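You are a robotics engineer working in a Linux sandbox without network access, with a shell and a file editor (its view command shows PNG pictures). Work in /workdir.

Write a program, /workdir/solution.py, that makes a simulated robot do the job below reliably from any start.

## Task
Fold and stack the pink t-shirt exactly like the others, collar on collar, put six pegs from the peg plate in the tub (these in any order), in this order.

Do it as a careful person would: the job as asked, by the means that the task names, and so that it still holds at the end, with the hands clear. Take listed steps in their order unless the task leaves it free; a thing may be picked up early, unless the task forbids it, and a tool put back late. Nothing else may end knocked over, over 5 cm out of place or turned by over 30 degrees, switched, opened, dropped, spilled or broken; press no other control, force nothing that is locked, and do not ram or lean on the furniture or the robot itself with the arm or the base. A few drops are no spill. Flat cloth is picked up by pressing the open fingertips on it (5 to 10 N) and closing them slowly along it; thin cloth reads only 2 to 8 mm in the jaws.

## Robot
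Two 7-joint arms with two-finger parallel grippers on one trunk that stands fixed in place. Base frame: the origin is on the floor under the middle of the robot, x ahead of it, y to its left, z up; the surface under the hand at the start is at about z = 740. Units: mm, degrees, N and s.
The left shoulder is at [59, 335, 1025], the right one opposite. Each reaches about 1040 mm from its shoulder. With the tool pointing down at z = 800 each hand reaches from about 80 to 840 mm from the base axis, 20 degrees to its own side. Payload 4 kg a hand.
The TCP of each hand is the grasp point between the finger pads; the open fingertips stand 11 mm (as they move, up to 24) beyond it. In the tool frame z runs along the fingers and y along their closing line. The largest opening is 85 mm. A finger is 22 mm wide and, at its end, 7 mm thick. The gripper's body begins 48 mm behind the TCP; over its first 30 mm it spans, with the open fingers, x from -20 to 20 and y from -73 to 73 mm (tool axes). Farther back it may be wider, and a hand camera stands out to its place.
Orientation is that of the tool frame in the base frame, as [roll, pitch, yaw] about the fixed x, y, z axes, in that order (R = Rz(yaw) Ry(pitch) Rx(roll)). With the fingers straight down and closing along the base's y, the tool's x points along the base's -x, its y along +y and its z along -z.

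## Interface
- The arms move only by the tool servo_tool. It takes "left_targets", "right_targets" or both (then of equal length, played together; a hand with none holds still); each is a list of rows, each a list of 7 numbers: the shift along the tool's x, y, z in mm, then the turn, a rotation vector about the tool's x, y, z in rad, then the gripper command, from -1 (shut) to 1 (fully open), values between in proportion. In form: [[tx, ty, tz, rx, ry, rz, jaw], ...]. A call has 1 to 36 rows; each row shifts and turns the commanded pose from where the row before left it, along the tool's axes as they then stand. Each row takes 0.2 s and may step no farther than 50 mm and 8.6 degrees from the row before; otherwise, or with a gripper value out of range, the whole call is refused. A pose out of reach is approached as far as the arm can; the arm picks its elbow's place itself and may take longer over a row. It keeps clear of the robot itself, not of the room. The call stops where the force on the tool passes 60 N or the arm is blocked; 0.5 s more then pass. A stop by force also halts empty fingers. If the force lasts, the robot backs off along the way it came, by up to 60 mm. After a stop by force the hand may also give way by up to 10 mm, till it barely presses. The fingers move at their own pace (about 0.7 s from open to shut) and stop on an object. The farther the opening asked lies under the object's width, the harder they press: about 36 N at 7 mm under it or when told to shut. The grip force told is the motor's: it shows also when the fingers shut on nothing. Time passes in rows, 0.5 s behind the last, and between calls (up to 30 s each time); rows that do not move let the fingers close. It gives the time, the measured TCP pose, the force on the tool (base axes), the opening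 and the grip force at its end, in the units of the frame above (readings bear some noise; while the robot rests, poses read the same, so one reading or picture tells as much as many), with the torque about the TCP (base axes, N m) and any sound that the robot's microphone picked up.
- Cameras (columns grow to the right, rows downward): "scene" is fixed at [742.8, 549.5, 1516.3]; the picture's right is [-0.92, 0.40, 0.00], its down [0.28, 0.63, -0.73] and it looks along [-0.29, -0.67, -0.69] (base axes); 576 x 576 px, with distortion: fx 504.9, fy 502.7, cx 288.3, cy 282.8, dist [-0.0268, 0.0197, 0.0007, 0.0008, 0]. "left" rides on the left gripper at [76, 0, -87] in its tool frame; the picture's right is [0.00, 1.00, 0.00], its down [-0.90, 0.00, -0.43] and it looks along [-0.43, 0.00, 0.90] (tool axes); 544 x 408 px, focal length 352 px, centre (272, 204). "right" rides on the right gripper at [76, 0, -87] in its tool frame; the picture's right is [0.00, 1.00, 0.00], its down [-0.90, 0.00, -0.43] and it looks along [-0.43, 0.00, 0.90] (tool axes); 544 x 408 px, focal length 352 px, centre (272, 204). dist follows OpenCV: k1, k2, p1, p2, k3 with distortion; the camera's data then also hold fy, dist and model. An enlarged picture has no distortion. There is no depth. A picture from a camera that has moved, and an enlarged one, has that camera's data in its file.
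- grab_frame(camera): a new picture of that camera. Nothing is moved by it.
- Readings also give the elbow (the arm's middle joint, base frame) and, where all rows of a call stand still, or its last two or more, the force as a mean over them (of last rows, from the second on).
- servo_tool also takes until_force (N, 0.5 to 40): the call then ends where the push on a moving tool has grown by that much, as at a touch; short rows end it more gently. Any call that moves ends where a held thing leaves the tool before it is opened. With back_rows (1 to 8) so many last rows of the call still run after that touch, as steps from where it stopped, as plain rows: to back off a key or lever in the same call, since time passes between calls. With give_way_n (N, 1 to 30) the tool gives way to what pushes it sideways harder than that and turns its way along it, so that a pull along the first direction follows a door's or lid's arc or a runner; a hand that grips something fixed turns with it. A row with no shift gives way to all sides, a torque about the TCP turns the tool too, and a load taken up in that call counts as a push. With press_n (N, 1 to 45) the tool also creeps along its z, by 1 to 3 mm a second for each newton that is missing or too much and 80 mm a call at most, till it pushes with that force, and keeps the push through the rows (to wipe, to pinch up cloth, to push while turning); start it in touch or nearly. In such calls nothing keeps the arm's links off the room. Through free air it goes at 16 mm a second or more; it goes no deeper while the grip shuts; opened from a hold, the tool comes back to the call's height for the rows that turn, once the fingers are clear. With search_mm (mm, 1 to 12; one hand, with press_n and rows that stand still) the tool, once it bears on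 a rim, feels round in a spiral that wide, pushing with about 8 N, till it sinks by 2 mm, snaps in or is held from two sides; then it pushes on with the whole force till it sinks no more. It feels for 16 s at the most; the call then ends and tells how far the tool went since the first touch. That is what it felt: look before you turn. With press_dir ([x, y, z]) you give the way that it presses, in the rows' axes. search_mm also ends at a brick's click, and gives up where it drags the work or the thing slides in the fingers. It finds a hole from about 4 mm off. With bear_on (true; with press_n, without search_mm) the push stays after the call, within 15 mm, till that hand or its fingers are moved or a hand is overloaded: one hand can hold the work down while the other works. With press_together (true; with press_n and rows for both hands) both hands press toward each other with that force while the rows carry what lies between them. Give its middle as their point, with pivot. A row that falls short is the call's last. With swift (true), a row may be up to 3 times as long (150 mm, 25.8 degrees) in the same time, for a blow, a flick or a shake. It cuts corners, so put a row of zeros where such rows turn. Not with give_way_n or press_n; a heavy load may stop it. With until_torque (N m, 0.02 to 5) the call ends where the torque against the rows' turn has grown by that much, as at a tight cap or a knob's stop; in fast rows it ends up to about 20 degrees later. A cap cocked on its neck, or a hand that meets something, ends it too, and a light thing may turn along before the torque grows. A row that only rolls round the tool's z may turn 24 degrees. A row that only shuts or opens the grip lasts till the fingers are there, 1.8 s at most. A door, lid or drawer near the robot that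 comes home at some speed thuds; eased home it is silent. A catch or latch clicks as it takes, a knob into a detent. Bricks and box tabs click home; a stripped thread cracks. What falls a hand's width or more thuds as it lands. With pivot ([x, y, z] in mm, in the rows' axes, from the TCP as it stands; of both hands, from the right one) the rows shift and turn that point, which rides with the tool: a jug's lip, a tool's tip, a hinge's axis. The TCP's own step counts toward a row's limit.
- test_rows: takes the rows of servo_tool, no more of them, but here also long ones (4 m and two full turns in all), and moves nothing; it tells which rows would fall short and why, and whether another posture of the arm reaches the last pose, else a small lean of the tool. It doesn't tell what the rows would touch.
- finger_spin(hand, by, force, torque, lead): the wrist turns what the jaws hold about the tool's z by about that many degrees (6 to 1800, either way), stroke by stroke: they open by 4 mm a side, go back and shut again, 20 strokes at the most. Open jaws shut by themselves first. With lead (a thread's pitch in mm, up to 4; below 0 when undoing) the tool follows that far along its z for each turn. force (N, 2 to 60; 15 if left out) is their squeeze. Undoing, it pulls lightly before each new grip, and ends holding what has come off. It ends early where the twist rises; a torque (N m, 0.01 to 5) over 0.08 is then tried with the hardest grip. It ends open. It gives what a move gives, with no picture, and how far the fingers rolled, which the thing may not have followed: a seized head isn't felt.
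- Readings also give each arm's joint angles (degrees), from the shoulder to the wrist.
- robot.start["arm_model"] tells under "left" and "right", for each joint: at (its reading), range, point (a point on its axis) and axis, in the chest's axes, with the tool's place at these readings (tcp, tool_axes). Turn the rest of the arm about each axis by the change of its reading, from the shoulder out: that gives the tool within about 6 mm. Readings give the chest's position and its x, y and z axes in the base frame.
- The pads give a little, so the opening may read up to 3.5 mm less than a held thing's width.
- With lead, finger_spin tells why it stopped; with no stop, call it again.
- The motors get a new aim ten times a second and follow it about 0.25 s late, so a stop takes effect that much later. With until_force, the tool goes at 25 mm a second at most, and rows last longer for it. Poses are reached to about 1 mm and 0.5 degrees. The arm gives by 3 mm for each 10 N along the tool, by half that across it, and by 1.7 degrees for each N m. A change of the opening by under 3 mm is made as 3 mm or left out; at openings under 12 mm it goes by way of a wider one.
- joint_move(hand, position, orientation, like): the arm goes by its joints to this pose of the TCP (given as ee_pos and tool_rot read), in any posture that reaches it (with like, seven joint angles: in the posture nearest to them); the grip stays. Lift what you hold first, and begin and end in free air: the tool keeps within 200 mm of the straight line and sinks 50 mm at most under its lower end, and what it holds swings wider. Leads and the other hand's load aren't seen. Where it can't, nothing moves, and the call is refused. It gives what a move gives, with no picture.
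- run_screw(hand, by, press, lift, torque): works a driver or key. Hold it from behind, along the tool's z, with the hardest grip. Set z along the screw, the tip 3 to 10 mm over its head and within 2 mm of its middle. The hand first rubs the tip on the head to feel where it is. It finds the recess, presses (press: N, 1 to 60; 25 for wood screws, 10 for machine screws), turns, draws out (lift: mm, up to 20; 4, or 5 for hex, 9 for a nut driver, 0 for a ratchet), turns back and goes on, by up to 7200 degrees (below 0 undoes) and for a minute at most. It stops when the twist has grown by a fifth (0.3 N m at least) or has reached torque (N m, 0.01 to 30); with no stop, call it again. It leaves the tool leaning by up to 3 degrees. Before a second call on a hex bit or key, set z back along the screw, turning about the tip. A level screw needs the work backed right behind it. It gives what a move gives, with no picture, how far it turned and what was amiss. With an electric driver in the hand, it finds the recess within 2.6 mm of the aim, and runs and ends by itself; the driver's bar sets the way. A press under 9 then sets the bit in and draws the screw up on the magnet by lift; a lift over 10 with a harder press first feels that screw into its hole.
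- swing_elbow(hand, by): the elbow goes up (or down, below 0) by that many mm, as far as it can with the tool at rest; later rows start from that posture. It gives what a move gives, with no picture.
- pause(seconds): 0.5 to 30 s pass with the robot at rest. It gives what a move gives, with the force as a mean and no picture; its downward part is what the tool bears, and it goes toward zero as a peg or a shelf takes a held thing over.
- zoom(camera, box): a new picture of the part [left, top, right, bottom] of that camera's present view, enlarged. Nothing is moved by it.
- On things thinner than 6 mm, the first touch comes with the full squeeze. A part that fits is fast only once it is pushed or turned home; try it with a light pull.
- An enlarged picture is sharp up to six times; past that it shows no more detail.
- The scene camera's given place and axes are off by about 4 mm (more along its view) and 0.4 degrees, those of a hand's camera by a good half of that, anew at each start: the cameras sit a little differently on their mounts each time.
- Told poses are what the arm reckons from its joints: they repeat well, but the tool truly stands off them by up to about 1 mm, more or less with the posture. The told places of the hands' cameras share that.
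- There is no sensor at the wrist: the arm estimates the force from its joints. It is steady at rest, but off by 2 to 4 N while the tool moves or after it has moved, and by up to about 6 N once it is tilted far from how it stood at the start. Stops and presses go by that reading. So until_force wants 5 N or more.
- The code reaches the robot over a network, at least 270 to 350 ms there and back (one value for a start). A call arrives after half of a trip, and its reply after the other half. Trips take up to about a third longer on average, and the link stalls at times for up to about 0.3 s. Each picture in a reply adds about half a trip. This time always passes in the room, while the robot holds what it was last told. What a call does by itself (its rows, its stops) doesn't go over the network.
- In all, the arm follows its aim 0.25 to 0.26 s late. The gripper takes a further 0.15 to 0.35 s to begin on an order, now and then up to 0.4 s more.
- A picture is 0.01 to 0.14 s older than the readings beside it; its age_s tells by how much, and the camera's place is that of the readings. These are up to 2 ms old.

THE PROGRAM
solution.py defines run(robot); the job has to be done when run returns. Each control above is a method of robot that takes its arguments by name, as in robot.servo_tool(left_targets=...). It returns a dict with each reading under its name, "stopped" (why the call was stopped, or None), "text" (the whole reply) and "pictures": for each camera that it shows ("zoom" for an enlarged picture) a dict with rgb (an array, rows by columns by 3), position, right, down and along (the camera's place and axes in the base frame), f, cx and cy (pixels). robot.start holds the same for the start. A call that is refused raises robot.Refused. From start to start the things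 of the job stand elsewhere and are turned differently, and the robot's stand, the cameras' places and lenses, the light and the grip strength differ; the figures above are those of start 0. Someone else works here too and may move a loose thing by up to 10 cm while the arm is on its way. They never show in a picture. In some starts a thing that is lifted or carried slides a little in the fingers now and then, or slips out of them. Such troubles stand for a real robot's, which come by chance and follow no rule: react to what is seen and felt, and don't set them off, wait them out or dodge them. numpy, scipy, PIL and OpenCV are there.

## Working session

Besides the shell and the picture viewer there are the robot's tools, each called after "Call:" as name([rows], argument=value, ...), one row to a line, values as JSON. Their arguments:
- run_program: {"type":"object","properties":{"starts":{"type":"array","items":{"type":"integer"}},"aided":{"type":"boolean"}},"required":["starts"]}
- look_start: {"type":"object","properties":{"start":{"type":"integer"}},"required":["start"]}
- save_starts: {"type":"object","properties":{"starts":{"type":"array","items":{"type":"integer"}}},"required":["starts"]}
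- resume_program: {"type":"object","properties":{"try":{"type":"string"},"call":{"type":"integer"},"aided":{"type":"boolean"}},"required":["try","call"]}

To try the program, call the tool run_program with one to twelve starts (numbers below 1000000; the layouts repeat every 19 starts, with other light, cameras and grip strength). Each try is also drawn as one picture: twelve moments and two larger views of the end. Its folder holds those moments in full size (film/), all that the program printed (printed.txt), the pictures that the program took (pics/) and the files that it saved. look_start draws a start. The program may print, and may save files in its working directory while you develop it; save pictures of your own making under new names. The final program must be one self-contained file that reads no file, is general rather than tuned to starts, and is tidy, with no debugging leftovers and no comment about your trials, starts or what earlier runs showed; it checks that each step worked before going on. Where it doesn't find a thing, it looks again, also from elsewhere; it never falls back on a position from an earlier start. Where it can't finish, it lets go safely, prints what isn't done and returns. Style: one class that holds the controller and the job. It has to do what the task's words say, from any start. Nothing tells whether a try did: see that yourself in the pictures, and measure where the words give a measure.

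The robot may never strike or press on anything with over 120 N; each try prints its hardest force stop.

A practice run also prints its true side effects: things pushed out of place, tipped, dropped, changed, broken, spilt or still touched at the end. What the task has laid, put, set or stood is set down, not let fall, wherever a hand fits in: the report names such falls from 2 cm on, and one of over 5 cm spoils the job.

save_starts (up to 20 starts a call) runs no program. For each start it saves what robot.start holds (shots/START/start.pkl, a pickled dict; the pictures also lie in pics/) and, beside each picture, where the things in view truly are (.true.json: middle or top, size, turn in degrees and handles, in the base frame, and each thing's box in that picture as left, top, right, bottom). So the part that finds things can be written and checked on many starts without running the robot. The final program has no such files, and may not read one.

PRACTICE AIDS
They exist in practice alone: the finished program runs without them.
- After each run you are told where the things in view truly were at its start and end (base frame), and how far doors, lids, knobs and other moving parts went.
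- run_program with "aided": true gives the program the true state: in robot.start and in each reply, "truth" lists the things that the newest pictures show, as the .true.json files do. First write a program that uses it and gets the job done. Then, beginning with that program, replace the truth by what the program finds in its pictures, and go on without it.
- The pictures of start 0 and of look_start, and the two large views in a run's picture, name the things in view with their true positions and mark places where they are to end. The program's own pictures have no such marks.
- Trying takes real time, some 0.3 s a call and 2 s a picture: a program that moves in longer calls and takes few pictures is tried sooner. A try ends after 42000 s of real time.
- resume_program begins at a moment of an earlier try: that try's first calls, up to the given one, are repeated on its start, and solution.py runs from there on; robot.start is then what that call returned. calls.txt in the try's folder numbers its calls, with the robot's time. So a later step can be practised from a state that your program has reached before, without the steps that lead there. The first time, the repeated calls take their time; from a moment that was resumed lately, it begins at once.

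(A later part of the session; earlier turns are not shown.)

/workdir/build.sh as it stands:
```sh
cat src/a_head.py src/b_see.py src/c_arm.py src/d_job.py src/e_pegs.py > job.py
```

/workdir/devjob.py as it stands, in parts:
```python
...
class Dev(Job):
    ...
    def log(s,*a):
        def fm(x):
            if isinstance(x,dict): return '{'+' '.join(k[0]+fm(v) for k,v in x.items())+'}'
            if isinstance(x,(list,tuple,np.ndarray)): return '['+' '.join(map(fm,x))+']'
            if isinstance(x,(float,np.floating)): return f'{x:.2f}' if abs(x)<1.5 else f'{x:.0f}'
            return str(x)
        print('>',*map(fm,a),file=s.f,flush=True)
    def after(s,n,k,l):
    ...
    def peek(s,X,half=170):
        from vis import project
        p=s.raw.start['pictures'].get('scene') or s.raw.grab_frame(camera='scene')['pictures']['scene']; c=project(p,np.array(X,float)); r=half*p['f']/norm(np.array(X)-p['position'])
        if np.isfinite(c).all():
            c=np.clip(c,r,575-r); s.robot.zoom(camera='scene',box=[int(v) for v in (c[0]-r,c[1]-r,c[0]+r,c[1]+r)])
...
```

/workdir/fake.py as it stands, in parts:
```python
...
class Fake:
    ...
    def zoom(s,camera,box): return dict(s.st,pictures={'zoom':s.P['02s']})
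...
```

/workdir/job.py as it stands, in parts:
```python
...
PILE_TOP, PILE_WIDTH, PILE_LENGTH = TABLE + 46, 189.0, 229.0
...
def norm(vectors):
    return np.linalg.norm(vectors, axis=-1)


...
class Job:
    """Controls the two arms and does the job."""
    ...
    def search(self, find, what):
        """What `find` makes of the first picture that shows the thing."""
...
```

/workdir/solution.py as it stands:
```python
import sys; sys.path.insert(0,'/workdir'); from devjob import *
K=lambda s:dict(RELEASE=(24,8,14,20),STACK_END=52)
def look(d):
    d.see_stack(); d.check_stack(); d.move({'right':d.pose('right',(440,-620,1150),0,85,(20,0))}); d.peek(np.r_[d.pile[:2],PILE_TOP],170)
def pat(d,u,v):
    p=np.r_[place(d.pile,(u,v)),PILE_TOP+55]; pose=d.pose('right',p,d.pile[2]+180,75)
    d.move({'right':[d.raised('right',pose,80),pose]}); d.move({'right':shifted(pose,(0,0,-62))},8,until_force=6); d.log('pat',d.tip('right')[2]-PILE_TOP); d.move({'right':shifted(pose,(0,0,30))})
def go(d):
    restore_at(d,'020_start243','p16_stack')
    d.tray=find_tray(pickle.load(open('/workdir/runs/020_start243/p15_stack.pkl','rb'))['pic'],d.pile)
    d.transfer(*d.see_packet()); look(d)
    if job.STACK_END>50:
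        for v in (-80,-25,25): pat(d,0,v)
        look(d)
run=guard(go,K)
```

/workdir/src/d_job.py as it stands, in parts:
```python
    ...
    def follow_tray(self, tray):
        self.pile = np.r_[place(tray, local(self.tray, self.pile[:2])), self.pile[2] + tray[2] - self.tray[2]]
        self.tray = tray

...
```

```bash
cd /workdir && cat src/e_pegs.py devjob.py fake.py tmp/ed.py
```

```text
    # ------------------------------------------------------------ pegs

    def see_tub(self):
        for _ in range(3):
            point = np.r_[self.search(find_tub, "the tub"), TUB_RIM]
            guess = find_tub(self.view(self.best_hand(point), point, 520))
            if guess is not None:
                return guess
            self.views.clear()
        raise Mishap("the tub was not found")

    def loose_pegs(self, picture, tub):
        return [peg for peg in find_pegs(picture) if TUB_RADIUS + 8 < norm(peg[:2] - tub) < 520]

    def peg_pose(self, hand, peg, height, opening):
        out = outward(hand, peg)
        az = out + wrap(peg[2] - out, 180)
        return self.pose(hand, np.r_[peg[:2], PEG_FOOT + height], az, opening, shun=(az - 90, az + 90))

    def check_peg(self, hand):
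        if self.now[hand + "_opening"] < PEG_HELD:
            raise Miss("the peg is not in the fingers")

    def take_peg(self, hand, peg, tub):
        """Hovers over the peg till it lies still under the fingers, then grips it across its middle."""
        for _ in range(4):
            hover = self.peg_pose(hand, peg, 125, 31)
            self.move({hand: [shifted(self.aim[hand], (0, 0, max(0, hover[2] - self.aim[hand][2]))), hover]})
            seen = self.loose_pegs(self.picture(hand), tub)
            if not seen:
                raise Miss("a peg is not where it was")
            nearest = min(seen, key=lambda other: norm(other[:2] - peg[:2]))
            peg, off = nearest, norm(nearest[:2] - peg[:2])
            if off < 14:
                break
        grip = self.peg_pose(hand, peg, 4, 31)
        self.log("peg", peg, off)
        self.move({hand: shifted(grip, (0, 0, 26))})
        if not self.move({hand: grip}, 12, until_force=10) and self.tip(hand)[2] > PEG_FOOT + 10:
            self.move({hand: shifted(grip, (0, 0, 120))})
            raise Miss("the fingers landed on something beside a peg")
        self.move({hand: shifted(self.aim[hand], opening=PEG_GRIP)})
        self.move({hand: shifted(self.aim[hand], (0, 0, 125))}, 35)
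        self.check_peg(hand)
        return peg

    def put_peg(self, hand, peg, tub, count):
        """Lowers the held peg into the tub, where pegs lie in crossed layers of two. Gives the tub's place."""
        layer, side = divmod(min(count, PEGS - 1), 2)
        width, tilt = self.now[hand + "_opening"], self.aim[hand][4:6] @ unit(self.aim[hand][3])
        az = outward(hand, tub) + (35 if layer % 2 else -35)
        height = 80
        for _ in range(6):
            self.move({hand: self.pose(hand, np.r_[tub, TUB_RIM + height], az, lean=tilt * unit(az))})
            self.check_peg(hand)
            seen = find_tub(self.picture(hand))
            if seen is not None and height == 80 and norm(seen - tub) < 20:
                break
            tub, height = (tub, min(height + 150, 380)) if seen is None else (seen, 80)
        else:
            self.move({hand: self.peg_pose(hand, peg, 125, PEG_GRIP)})
            raise Mishap("the tub was not found")
        tub = seen
        spot = tub + (20 * side - 10) * unit(az + 90)
        height = max(TUB_FLOOR + layer * PEG_HEIGHT + 5, TUB_RIM - 58)
        down = self.pose(hand, np.r_[spot, height], az, lean=tilt * unit(az))
        self.log("tub", tub, "layer", layer)
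        self.move({hand: [shifted(down, (0, 0, TUB_RIM + 20 - height)), shifted(down, (0, 0, 28))]}, 35)
        self.move({hand: down}, 10, until_force=6)
        opened = shifted(self.aim[hand], opening=width + 7)
        self.move({hand: [opened, opened, (shifted(opened, (0, 0, 25)), 12), shifted(opened, (0, 0, 130))]})
        return tub

    def see_pegs(self, row, tub):
        """The hand for the pegs at a place, and the pegs that it sees there, in the order of their row."""
        hand = self.best_hand(np.r_[row, PEG_FOOT], np.r_[tub, TUB_FLOOR])
        pegs = self.loose_pegs(self.view(hand, np.r_[row, PEG_FOOT], 520), tub)
        self.log("pegs", len(pegs), hand)
        return hand, sorted(pegs, key=lambda peg: peg[:2] @ unit(pegs[0][2] + 90))

    def do_pegs(self):
        """Goes on till six pegs are put in and none is seen lying outside the tub."""
        tub, row, count = self.see_tub(), None, 0
        for _ in range(PEGS + 4):
            if row is None:
                row = self.search(lambda picture: self.loose_pegs(picture, tub) or None, f"peg number {count + 1}")[0][:2]
            hand, pegs = self.see_pegs(row, tub)
            pegs = [peg for peg in pegs if count < PEGS or norm(peg[:2] - row) < 200]
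            if not pegs and count >= PEGS:
                return
            row = np.mean(pegs, 0)[:2] if pegs else None
            self.views.clear()
            try:
                for peg in pegs:
                    tub = self.put_peg(hand, self.take_peg(hand, peg, tub), tub, count)
                    count += 1
            except Miss as miss:
                self.log("MISHAP", miss)
        raise Mishap("some still lie outside the tub")

    # ------------------------------------------------------------ the job

    def run(self):
        for name, step in (("folding and stacking the pink shirt", self.do_shirt), ("putting the pegs in the tub", self.do_pegs)):
            try:
                step()
            except (Mishap, self.robot.Refused) as mishap:
                self.release()
                print(f"Not done: {name} ({mishap})")


def run(robot):
    Job(robot).run()
import os,re,time,pickle,traceback,sys,numpy as np,cv2
from job import *
import job
class Spy:
    def __init__(s,robot,d): s.r=robot; s.d=d; s.Refused=robot.Refused; s.start=robot.start
    def __getattr__(s,n):
        def call(**k):
            try: r=getattr(s.r,n)(**k)
            except s.Refused as e: s.d.log('REFUSED',n,str(e)[:200]); raise
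            s.d.after(n,k,r); return r
        return call
def stage():
    f=sys._getframe(); names=[]
    while f:
        if f.f_code.co_filename.endswith('job.py') and 'devjob' not in f.f_code.co_filename: names.append(f.f_code.co_name)
        f=f.f_back
    return [n for n in names[::-1] if n not in('run','do_shirt','move','picture','view_patch','view','retry','<lambda>','flatten','fold_sides','<listcomp>','<dictcomp>')]
class Dev(Job):
    def __init__(s,robot,K=None):
        s.t0=time.time(); s.f=open('log.txt','a'); s.start=int(re.search(r'start(\d+)',os.getcwd()).group(1)); s.np=0; s.nc=0; s.truth={}; s.raw=robot
        Job.__init__(s,Spy(robot,s))
    def log(s,*a):
        def fm(x):
            if isinstance(x,dict): return '{'+' '.join(k[0]+fm(v) for k,v in x.items())+'}'
            if isinstance(x,(list,tuple,np.ndarray)): return '['+' '.join(map(fm,x))+']'
            if isinstance(x,(float,np.floating)): return f'{x:.2f}' if abs(x)<1.5 else f'{x:.0f}'
            return str(x)
        print('>',*map(fm,a),file=s.f,flush=True)
    def after(s,n,k,l):
        s.nc+=1; st=stage(); i=lambda v:' '.join(str(int(round(x))) for x in v)
        for t in l.get('truth') or []: s.truth[t['name']]=t
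        if n in('grab_frame','zoom'):
            p=next(iter(l['pictures'].values())); name=f'p{s.np:02d}_{st[0] if st else "dev"}'; s.np+=1
            pickle.dump({'pic':p,'truth':l.get('truth'),'plan':s.plan,'pile':s.pile,'frame':s.frame,'stage':st},open(name+'.pkl','wb'))
            t=s.truth.get('pink t-shirt'); print(f'{s.nc:3d} PIC',name,('C '+', '.join(i(c) for c in t['own_corners']+[t['neck'],t['centre']])+f" top{t['top_z']:.0f} open{t['lies_open']}") if t and 'peg' not in name else '',file=s.f,flush=True); return
        msg=[(l['stopped'] or '')[:100]]+[k[:12]+':'+str(v)[:140] for k,v in l.items() if 'out of reach' in k or 'sound' in k]
        hs=[h for h in HANDS if h+'_targets' in k or k.get('hand')==h] or HANDS
        print(f"{s.nc:3d} {time.time()-s.t0:4.0f} t{l['time_s']:5.1f} {n[:2]} {'.'.join(x[:9] for x in st):20}",*(f"|{h[0]} {i(l[h+'_ee_pos'])} F {i(l[h+'_contact_force'])} o{l[h+'_opening']:.1f} J {i(l[h+'_joint angles'][::2])}" for h in hs),*msg,file=s.f,flush=True)
    def release(s):
        print('RELEASE',traceback.format_exc()[-700:],file=s.f,flush=True); Job.release(s)
    def peek(s,X,half=170):
        from vis import project
        p=s.raw.start['pictures'].get('scene') or s.raw.grab_frame(camera='scene')['pictures']['scene']; c=project(p,np.array(X,float)); r=half*p['f']/norm(np.array(X)-p['position'])
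        if np.isfinite(c).all():
            c=np.clip(c,r,575-r); s.robot.zoom(camera='scene',box=[int(v) for v in (c[0]-r,c[1]-r,c[0]+r,c[1]+r)])
    def peek_hang(s):
        t=(s.tip('left')+s.tip('right'))/2; s.peek(t-(0,0,100),220)
def guard(fn,K=lambda start:{},cls=Dev):
    def run(robot):
        d=cls(robot); job.__dict__.update(K(d.start)); d.log('K',{})
        print(K(d.start),file=d.f)
        try: fn(d)
        except Exception: print(traceback.format_exc(),file=d.f,flush=True); print('EXC')
    return run
def restore(d,folder):
    """dev only: rebuild what the survey of an earlier try found"""
    import glob
    D=[pickle.load(open(f,'rb')) for f in sorted(glob.glob(f'/workdir/runs/{folder}/p*survey.pkl'))]
    for x in D: d.chart(x['pic'])
    L=pickle.load(open(sorted(glob.glob(f'/workdir/runs/{folder}/p*see_shirt.pkl'))[0],'rb'))
    d.plan,d.pile=L['plan'],L['pile']; d.folder=d.best_hand(*(d.spot(u,v) for u in(-150,150) for v in(100,400)))
def restore_at(d,folder,name):
    restore(d,folder); L=pickle.load(open(f'/workdir/runs/{folder}/{name}.pkl','rb')); d.pile,d.frame=L['pile'],L['frame']; return L
# dry run against canned pictures of a survey run: catches exceptions, shows plans and routes
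import sys,os,pickle,glob,numpy as np,cv2
sys.path.insert(0,'/workdir')
from scipy.spatial.transform import Rotation as Ro
from job import *
from dev import OFF
class Fake:
    class Refused(Exception): pass
    def __init__(s,start):
        s.start=pickle.load(open(f'/workdir/shots/{start%19}/start.pkl','rb')); s.st={k:v for k,v in s.start.items() if k!='pictures'}; s.st['stopped']=None; s.off=np.array(OFF[start%19]); s.k=0
        r=glob.glob(f'/workdir/runs/0[01][09]_start{start%19}')[0]; s.P={os.path.basename(f)[1:-4]:pickle.load(open(f,'rb'))['pic'] for f in glob.glob(r+'/p*.pkl')}
        s.cloth=[pickle.load(open(f,'rb'))['pic'] for f in sorted(glob.glob('/workdir/runs/008_start19/p0[0-6]*.pkl'))+['/workdir/runs/008_start171/p06f.pkl']*9]
    def servo_tool(s,**k):
        for h in HANDS:
            rows=k.get(h+'_targets')
            if not rows: continue
            assert len(rows)<=36
            R=Ro.from_euler('xyz',s.st[h+'_tool_rot'],degrees=True); p=np.array(s.st[h+'_ee_pos'],float); m=3 if k.get('swift') else 1; n=len(rows)
            for r in rows:
                assert np.isfinite(r).all() and np.linalg.norm(r[:3])<=50*m and np.degrees(np.linalg.norm(r[3:6]))<=8.6*m,r
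                p=p+R.apply(r[:3]); R=R*Ro.from_rotvec(r[3:6]); z=R.apply([0,0,1]); d=norm(p-310*z-SHOULDER[h])
                if not 250<d<730: s.bad=max(getattr(s,'bad',0),abs(d-490)-240); print('  STRAIN',h,p.round(),round(d),__import__('devjob').stage())
            s.st[h+'_ee_pos']=list(p); s.st[h+'_tool_rot']=list(R.as_euler('xyz',degrees=True)); s.st[h+'_opening']=max(8,42.5*(r[6]+1))
        s.st['time_s']+=.2*n+.8; return dict(s.st)
    def joint_move(s,hand,position,orientation,like):
        s.st[hand+'_ee_pos']=position; s.st[hand+'_tool_rot']=orientation; s.st[hand+'_joint angles']=like; s.st['time_s']+=7; return dict(s.st)
    def zoom(s,camera,box): return dict(s.st,pictures={'zoom':s.P['02s']})
    def pause(s,seconds): return dict(s.st)
    def grab_frame(s,camera):
        import devjob; st=devjob.stage(); d=sys._getframe(1).f_locals['s'].d
        if 'see_shirt' in st or st==['stack']:
            p=dict(s.cloth[s.k]); s.k+=1; p['position']=np.array(p['position'])+np.r_[d.plan[:2]-[720,-335],0]
        elif 'see_pile' in st: p=s.P['04pile'] if 'sweep' not in st else s.P['03s']
        elif st[0]=='draw_out_heap': p=s.P['00s' if s.off[1]>=100 else '01s']
        elif st[0]=='survey': p=s.P[('00s' if camera=='left' else '01s') if d.plan is None else '05patch']
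        else: p=s.P['06pegs']
        return dict(s.st,pictures={camera:p})
if __name__=='__main__':
    import solution
    for st in map(int,sys.argv[1:]):
        os.makedirs(f'/tmp/fake_start{st}',exist_ok=True); os.chdir(f'/tmp/fake_start{st}'); os.system('rm -f *'); f=Fake(st); solution.run(f); print(st,round(f.st['time_s']))
def sub(f,a,b,n=1):
    s=open(f).read(); assert s.count(a)>=1,(f,a)
    if n==1: assert s.count(a)==1,(f,a,s.count(a))
    open(f,'w').write(s.replace(a,b))
def between(f,a,b,new):
    s=open(f).read(); i=s.index(a); j=s.index(b,i) if b else len(s); open(f,'w').write(s[:i]+new+s[j:])
A,B,C,D,E=[f'/workdir/src/{x}.py' for x in ('a_head','b_see','c_arm','d_job','e_pegs')]
```

```bash
cd /workdir && sed -n 1,30p vis.py && cat tmp/fin.py && cat mm.py && python3 --version
```

```text
import numpy as np, cv2, pickle, json
def project(p, X):
    X=np.asarray(X,float); d=X-np.array(p['position'])
    z=d@np.array(p['along']); z=np.where(z>1,z,np.nan); x=d@np.array(p['right'])/z; y=d@np.array(p['down'])/z
    if 'dist' in p:
        k1,k2,p1,p2,k3=p['dist']; r2=x*x+y*y; g=1+k1*r2+k2*r2**2+k3*r2**3
        bad=r2>1.5
        x,y=x*g+2*p1*x*y+p2*(r2+2*x*x), y*g+p1*(r2+2*y*y)+2*p2*x*y
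        x=np.where(bad,np.nan,x)
    return np.stack([p['f']*x+p['cx'],p.get('fy',p['f'])*y+p['cy']],-1)
def ortho(p,x0,x1,y0,y1,res=2,z=740):
    "image up=+x, left=+y"
    xs=np.arange(x1,x0,-res); ys=np.arange(y1,y0,-res)
    X=np.stack([*np.meshgrid(xs,ys,indexing='ij'),np.full((len(xs),len(ys)),z)],-1)
    uv=np.nan_to_num(project(p,X),nan=-99).astype(np.float32)-0.5
    return cv2.remap(p['rgb'],uv[...,0],uv[...,1],cv2.INTER_LINEAR)[:,:,::-1].copy()
def grid(im,x0,x1,y0,y1,res,st=100):
    for x in range(int(np.ceil(x0/st))*st,int(x1),st):
        v=int((x1-x)/res); cv2.line(im,(0,v),(8,v),(0,255,255),1); cv2.putText(im,str(x),(10,v+4),0,.35,(0,255,255),1)
        for y in range(int(np.ceil(y0/st))*st,int(y1),st):
            u=int((y1-y)/res); cv2.circle(im,(u,v),1,(0,255,255),-1)
    for y in range(int(np.ceil(y0/st))*st,int(y1),st):
        u=int((y1-y)/res); cv2.putText(im,str(y),(u-12,10),0,.35,(0,255,255),1)
    return im
def loadpic(base):
    p=json.load(open(base+'.json')); p['rgb']=cv2.imread(base+'.png')[:,:,::-1].copy(); return p
# fin.py RUN [starts]: packet, stacked (ortho at z=804) and oblique scene view
import sys,glob,os; sys.path.insert(0,'/workdir')
from mm import *
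run=sys.argv[1]; cols=[]; N=int(os.environ.get('N',300))
for r in sorted(glob.glob(f'runs/{run}_start*'),key=lambda r:int(r.split('start')[1])):
    s=r.split('start')[1]
    if sys.argv[2:] and s not in sys.argv[2:]: continue
    D=[pickle.load(open(f,'rb')) for f in sorted(glob.glob(r+'/p*.pkl'))]
    pk=[d for d in D if 'see_packet' in d['stage']]; st=[d for d in D if 'see_stack' in d['stage']]; pe=[d for d in D if d['pic']['rgb'].shape[:2]!=(408,544) or d['pic']['f']>420]
    if not pk: continue
    ims=[np.zeros((N,N,3),np.uint8) for _ in range(3)]
    ims[0]=cv2.resize(fortho(pk[-1]['pic'],pk[-1]['plan'],-160,160,-10,310,1,755),(N,N),interpolation=cv2.INTER_AREA)
    if st:
        d=st[-1]; im=fortho(d['pic'],d['pile']+[0,0,180],-160,160,-160,160,1,804); cv2.rectangle(im,(66,46),(254,274),(0,255,0),1); ims[1]=cv2.resize(im,(N,N),interpolation=cv2.INTER_AREA)
    if pe: ims[2]=cv2.resize(pe[-1]['pic']['rgb'][:,:,::-1],(N,N),interpolation=cv2.INTER_AREA)
    cv2.putText(ims[0],s,(2,14),0,.5,(0,255,255),1); cv2.putText(ims[1],s,(2,14),0,.5,(0,255,255),1); cols.append(np.vstack([ims[int(k)] for k in os.environ.get('ROWS','1')]))
    L=open(r+'/log.txt').read().split('\n'); print(s,*[l[2:].split('] ',1)[1] for l in L if l.startswith('> stacked')][-1:],*[l.split(' top')[1][:3] for l in L if 'stack C' in l][-1:])
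P=int(os.environ.get('PER',6))
while len(cols)%P and len(cols)>P: cols.append(cols[0]*0)
cv2.imwrite('tmp/v.png',np.vstack([np.hstack(cols[i:i+P]) for i in range(0,len(cols),P)]))
# mm.py RUN patterns res [starts]  -> tmp/v.png ; ortho in plan frame (pile frame for pictures aimed at the pile); scene zooms raw
import sys,glob,os,re,fnmatch
from vis import *
import job
def fortho(p,frame,u0,u1,v0,v1,res,z):
    g=np.stack(np.meshgrid(np.arange(u1,u0,-res),np.arange(v0,v1,res)),-1)
    X=np.dstack([job.place(frame,g),np.full(g.shape[:2],z)])
    uv=np.nan_to_num(project(p,X),nan=-99).astype(np.float32)-0.5
    return cv2.remap(p['rgb'],uv[...,0],uv[...,1],cv2.INTER_CUBIC)[:,:,::-1].copy()
def tile(f,res,B=(-270,270,-50,490)):
    d=pickle.load(open(f,'rb')); p=d['pic']; H=int(np.ceil((B[3]-B[2])/res))
    if p['rgb'].shape[:2]!=(408,544) or p['f']>420:
        return cv2.resize(p['rgb'][:,:,::-1],(H,H),interpolation=cv2.INTER_AREA)
    c=np.array(p['position'])+np.array(p['along'])*(760-p['position'][2])/p['along'][2]
    if d['pile'] is not None and np.hypot(*(c[:2]-d['pile'][:2]))<170:
        fr=d['pile']+[0,0,180]; r=340/H; im=fortho(p,fr,-170,170,-170,170-1e-6,r,797)
        cv2.rectangle(im,(int((170-94.5)/r),int((170-114.5)/r)),(int((170+94.5)/r),int((170+114.5)/r)),(0,255,0),1); return im
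    return fortho(p,d['plan'],*B,res,746)
if __name__=='__main__':
    run,pat,res=sys.argv[1],sys.argv[2].split(','),float(sys.argv[3]); rows=[]
    only=[int(a) for a in sys.argv[4:]]; per=int(os.environ.get('PER',1)); B=eval(os.environ.get('B','(-270,270,-50,490)'))
    for r in sorted(glob.glob(f'runs/{run}_start*'),key=lambda r:int(r.split('start')[1])):
        s=int(r.split('start')[1]); ims=[]
        if only and s not in only: continue
        for q in pat:
            q,_,ix=q.partition(':'); fs=sorted(glob.glob(f'{r}/p*{q}*.pkl'))
            if ix: fs=fs[int(ix):][:1] if abs(int(ix))<=len(fs) else []
            for f in fs:
                im=tile(f,res,B); cv2.putText(im,f'{s} '+os.path.basename(f)[1:-4][:12],(2,12),0,.4,(0,255,255),1); ims.append(im)
        if ims: H=min(i.shape[0] for i in ims); rows.append(np.hstack([i[:H] for i in ims]))
    W=max(r.shape[1] for r in rows); H=max(r.shape[0] for r in rows); rows=[np.pad(r,((0,H-r.shape[0]),(0,W-r.shape[1]),(0,0))) for r in rows]
    while len(rows)%per: rows.append(0*rows[0])
    cv2.imwrite('tmp/v.png',np.vstack([np.hstack(rows[i:i+per]) for i in range(0,len(rows),per)]))
Python 3.13.15
```

```bash
cd /workdir && cat > mk.py <<'EOF'
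"""mk.py 'lambda start: {...}' : job.py + inlined logger -> self-contained solution.py"""
import sys,os
os.system('sh build.sh')
s=open('job.py').read(); s=s[:s.index('def run(robot):')]
s+='''
import os,time,pickle,traceback,sys
class Spy:
    def __init__(s,robot,d): s.r=robot; s.d=d; s.Refused=robot.Refused; s.start=robot.start
    def __getattr__(s,n):
        def call(**k):
            try: r=getattr(s.r,n)(**k)
            except s.Refused as e: s.d.log('REFUSED',n,str(e)[:200]); raise
            s.d.after(n,k,r); return r
        return call
def stage():
    f=sys._getframe(); names=[]
    while f:
        if f.f_code.co_qualname.startswith('Job.'): names.append(f.f_code.co_name)
        f=f.f_back
    return [n for n in names[::-1] if n not in('run','do_shirt','move','picture','view_patch','view','retry','<lambda>','flatten','fold_sides','<listcomp>','<dictcomp>')]
'''
d=open('devjob.py').read(); d=d[d.index('class Dev(Job):'):d.index('    def peek(s')]
d=d.replace("s.start=int(re.search(r'start(\\d+)',os.getcwd()).group(1))","s.start=int((re.search(r'start(\\d+)',os.getcwd()) or [0,0])[1])")
s+=d+'''    def peek(s,X,half=170):
        p=s.raw.start['pictures']['scene']; e=np.array(X,float)-p['position']; c=np.array([e@p['right'],e@p['down']])/(e@p['along'])*p['f']+[p['cx'],p['cy']]; r=half*p['f']/norm(e)
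        c=np.clip(c,r,575-r); s.robot.zoom(camera='scene',box=[int(v) for v in (c[0]-r,c[1]-r,c[0]+r,c[1]+r)])
def run(robot):
    d=Dev(robot); K=(%s)(d.start); globals().update(K); print(K,file=d.f)
    try:
        d.run()
        if d.pile is not None: d.peek(np.r_[d.pile[:2],PILE_TOP],200)
    except Exception: print(traceback.format_exc(),file=d.f,flush=True); print('EXC')
'''%(sys.argv[1] if sys.argv[1:] else 'lambda s:{}')
open('solution.py','w').write(s); compile(s,'s','exec')
EOF
python3 mk.py "lambda s:{'SLIP':0.4 if s<285 else 0.0}" && sed -i 's/import devjob; st=devjob.stage()/import solution; st=solution.stage()/; s/__import__(.devjob.).stage()/__import__("solution").stage()/' fake.py && python3 fake.py 0 2>&1 | tail -20; tail -5 /tmp/fake_start0/log.txt | cut -c1-200; grep -c . /tmp/fake_start0/log.txt; grep -A8 RELEASE /tmp/fake_start0/log.txt | tail -30 | cut -c1-160
```

```text
Not done: folding and stacking the pink shirt (the tray would not move)
Not done: putting the pegs in the tub (some still lie outside the tub)
0 520
solution.Mishap: some still lie outside the tub

292    9 t518.0 se release              |l 496 -35 779 F 0 0 0 o11.0 J -16 0 0 16 
293    9 t519.8 se release.let_go       |l 496 -35 843 F 0 0 0 o30.0 J -16 0 0 16 |r 432 -447 1217 F 0 0 0 o30.0 J 30 0 0 -30 
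294 PIC p54_dev 
385
RELEASE Traceback (most recent call last):
  File "/workdir/solution.py", line 1027, in stack
    self.move_tray(way, self.see_pile)
    ~~~~~~~~~~~~~~^^^^^^^^^^^^^^^^^^^^
  File "/workdir/solution.py", line 946, in move_tray
    raise Mishap("the tray would not move")
solution.Mishap: the tray would not move

150    6 t319.0 se stack.release.let_go |l 432 260 1217 F 0 0 0 o30.0 J -16 0 0 16 |r 416 -738 1178 F 0 0 0 o30.0 J 30 0 0 -30 
--
RELEASE Traceback (most recent call last):
  File "/workdir/solution.py", line 1149, in run
    step()
    ~~~~^^
  File "/workdir/solution.py", line 1042, in do_shirt
    self.stack()
    ~~~~~~~~~~^^
  File "/workdir/solution.py", line 1027, in stack
    self.move_tray(way, self.see_pile)
--
RELEASE Traceback (most recent call last):
  File "/workdir/solution.py", line 1149, in run
    step()
    ~~~~^^
  File "/workdir/solution.py", line 1142, in do_pegs
    raise Mishap("some still lie outside the tub")
solution.Mishap: some still lie outside the tub

292    9 t518.0 se release              |l 496 -35 779 F 0 0 0 o11.0 J -16 0 0 16 
```

```bash
cd /workdir && cat > tmp/fk2.py <<'EOF'
import sys,os; sys.path.insert(0,'/workdir')
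import fake,solution,numpy as np
def mt(self,way,look): self.follow_tray(np.array(way[-1]))
solution.Job.move_tray=mt
os.makedirs('/tmp/fake_start0',exist_ok=True); os.chdir('/tmp/fake_start0'); os.system('rm -f *'); solution.run(fake.Fake(0))
EOF
python3 tmp/fk2.py; grep -E "transfer|laid|stacked|Error" /tmp/fake_start0/log.txt | cut -c1-150
```

```text
Not done: folding and stacking the pink shirt (the shirt is not on the pile)
Not done: putting the pegs in the tub (some still lie outside the tub)
 97    5 t197.6 se stack.transfer.pinch_nea.pinch |l 539 -238 848 F 0 0 0 o46.0 J -16 0 0 16 |r 525 -371 847 F 0 0 0 o46.0 J 30 0 0 -30 
 98    5 t198.8 se stack.transfer.pinch_nea.pinch |l 539 -238 785 F 0 0 0 o46.0 J -16 0 0 16 |r 525 -371 784 F 0 0 0 o46.0 J 30 0 0 -30 
 99    5 t201.6 se stack.transfer.pinch_nea.pinch |l 540 -237 762 F 0 0 0 o8.0 J -16 0 0 16 |r 525 -371 761 F 0 0 0 o8.0 J 30 0 0 -30 
> transfer [[58 95] [-67 95]] turn 8
100    5 t206.8 se stack.transfer       |l 228 -457 1057 F 0 0 0 o8.0 J -16 0 0 16 |r 233 -595 1055 F 0 0 0 o8.0 J 30 0 0 -30 
101    5 t210.2 se stack.transfer       |l 477 -443 823 F 0 0 0 o8.0 J -16 0 0 16 |r 491 -586 820 F 0 0 0 o8.0 J 30 0 0 -30 
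> laid {l[-88 -10 -53] r[-88 -35 -1.11]}
102    5 t212.2 se stack.transfer.let_go |l 498 -436 895 F 0 0 0 o24.0 J -16 0 0 16 |r 513 -592 892 F 0 0 0 o24.0 J 30 0 0 -30 
```

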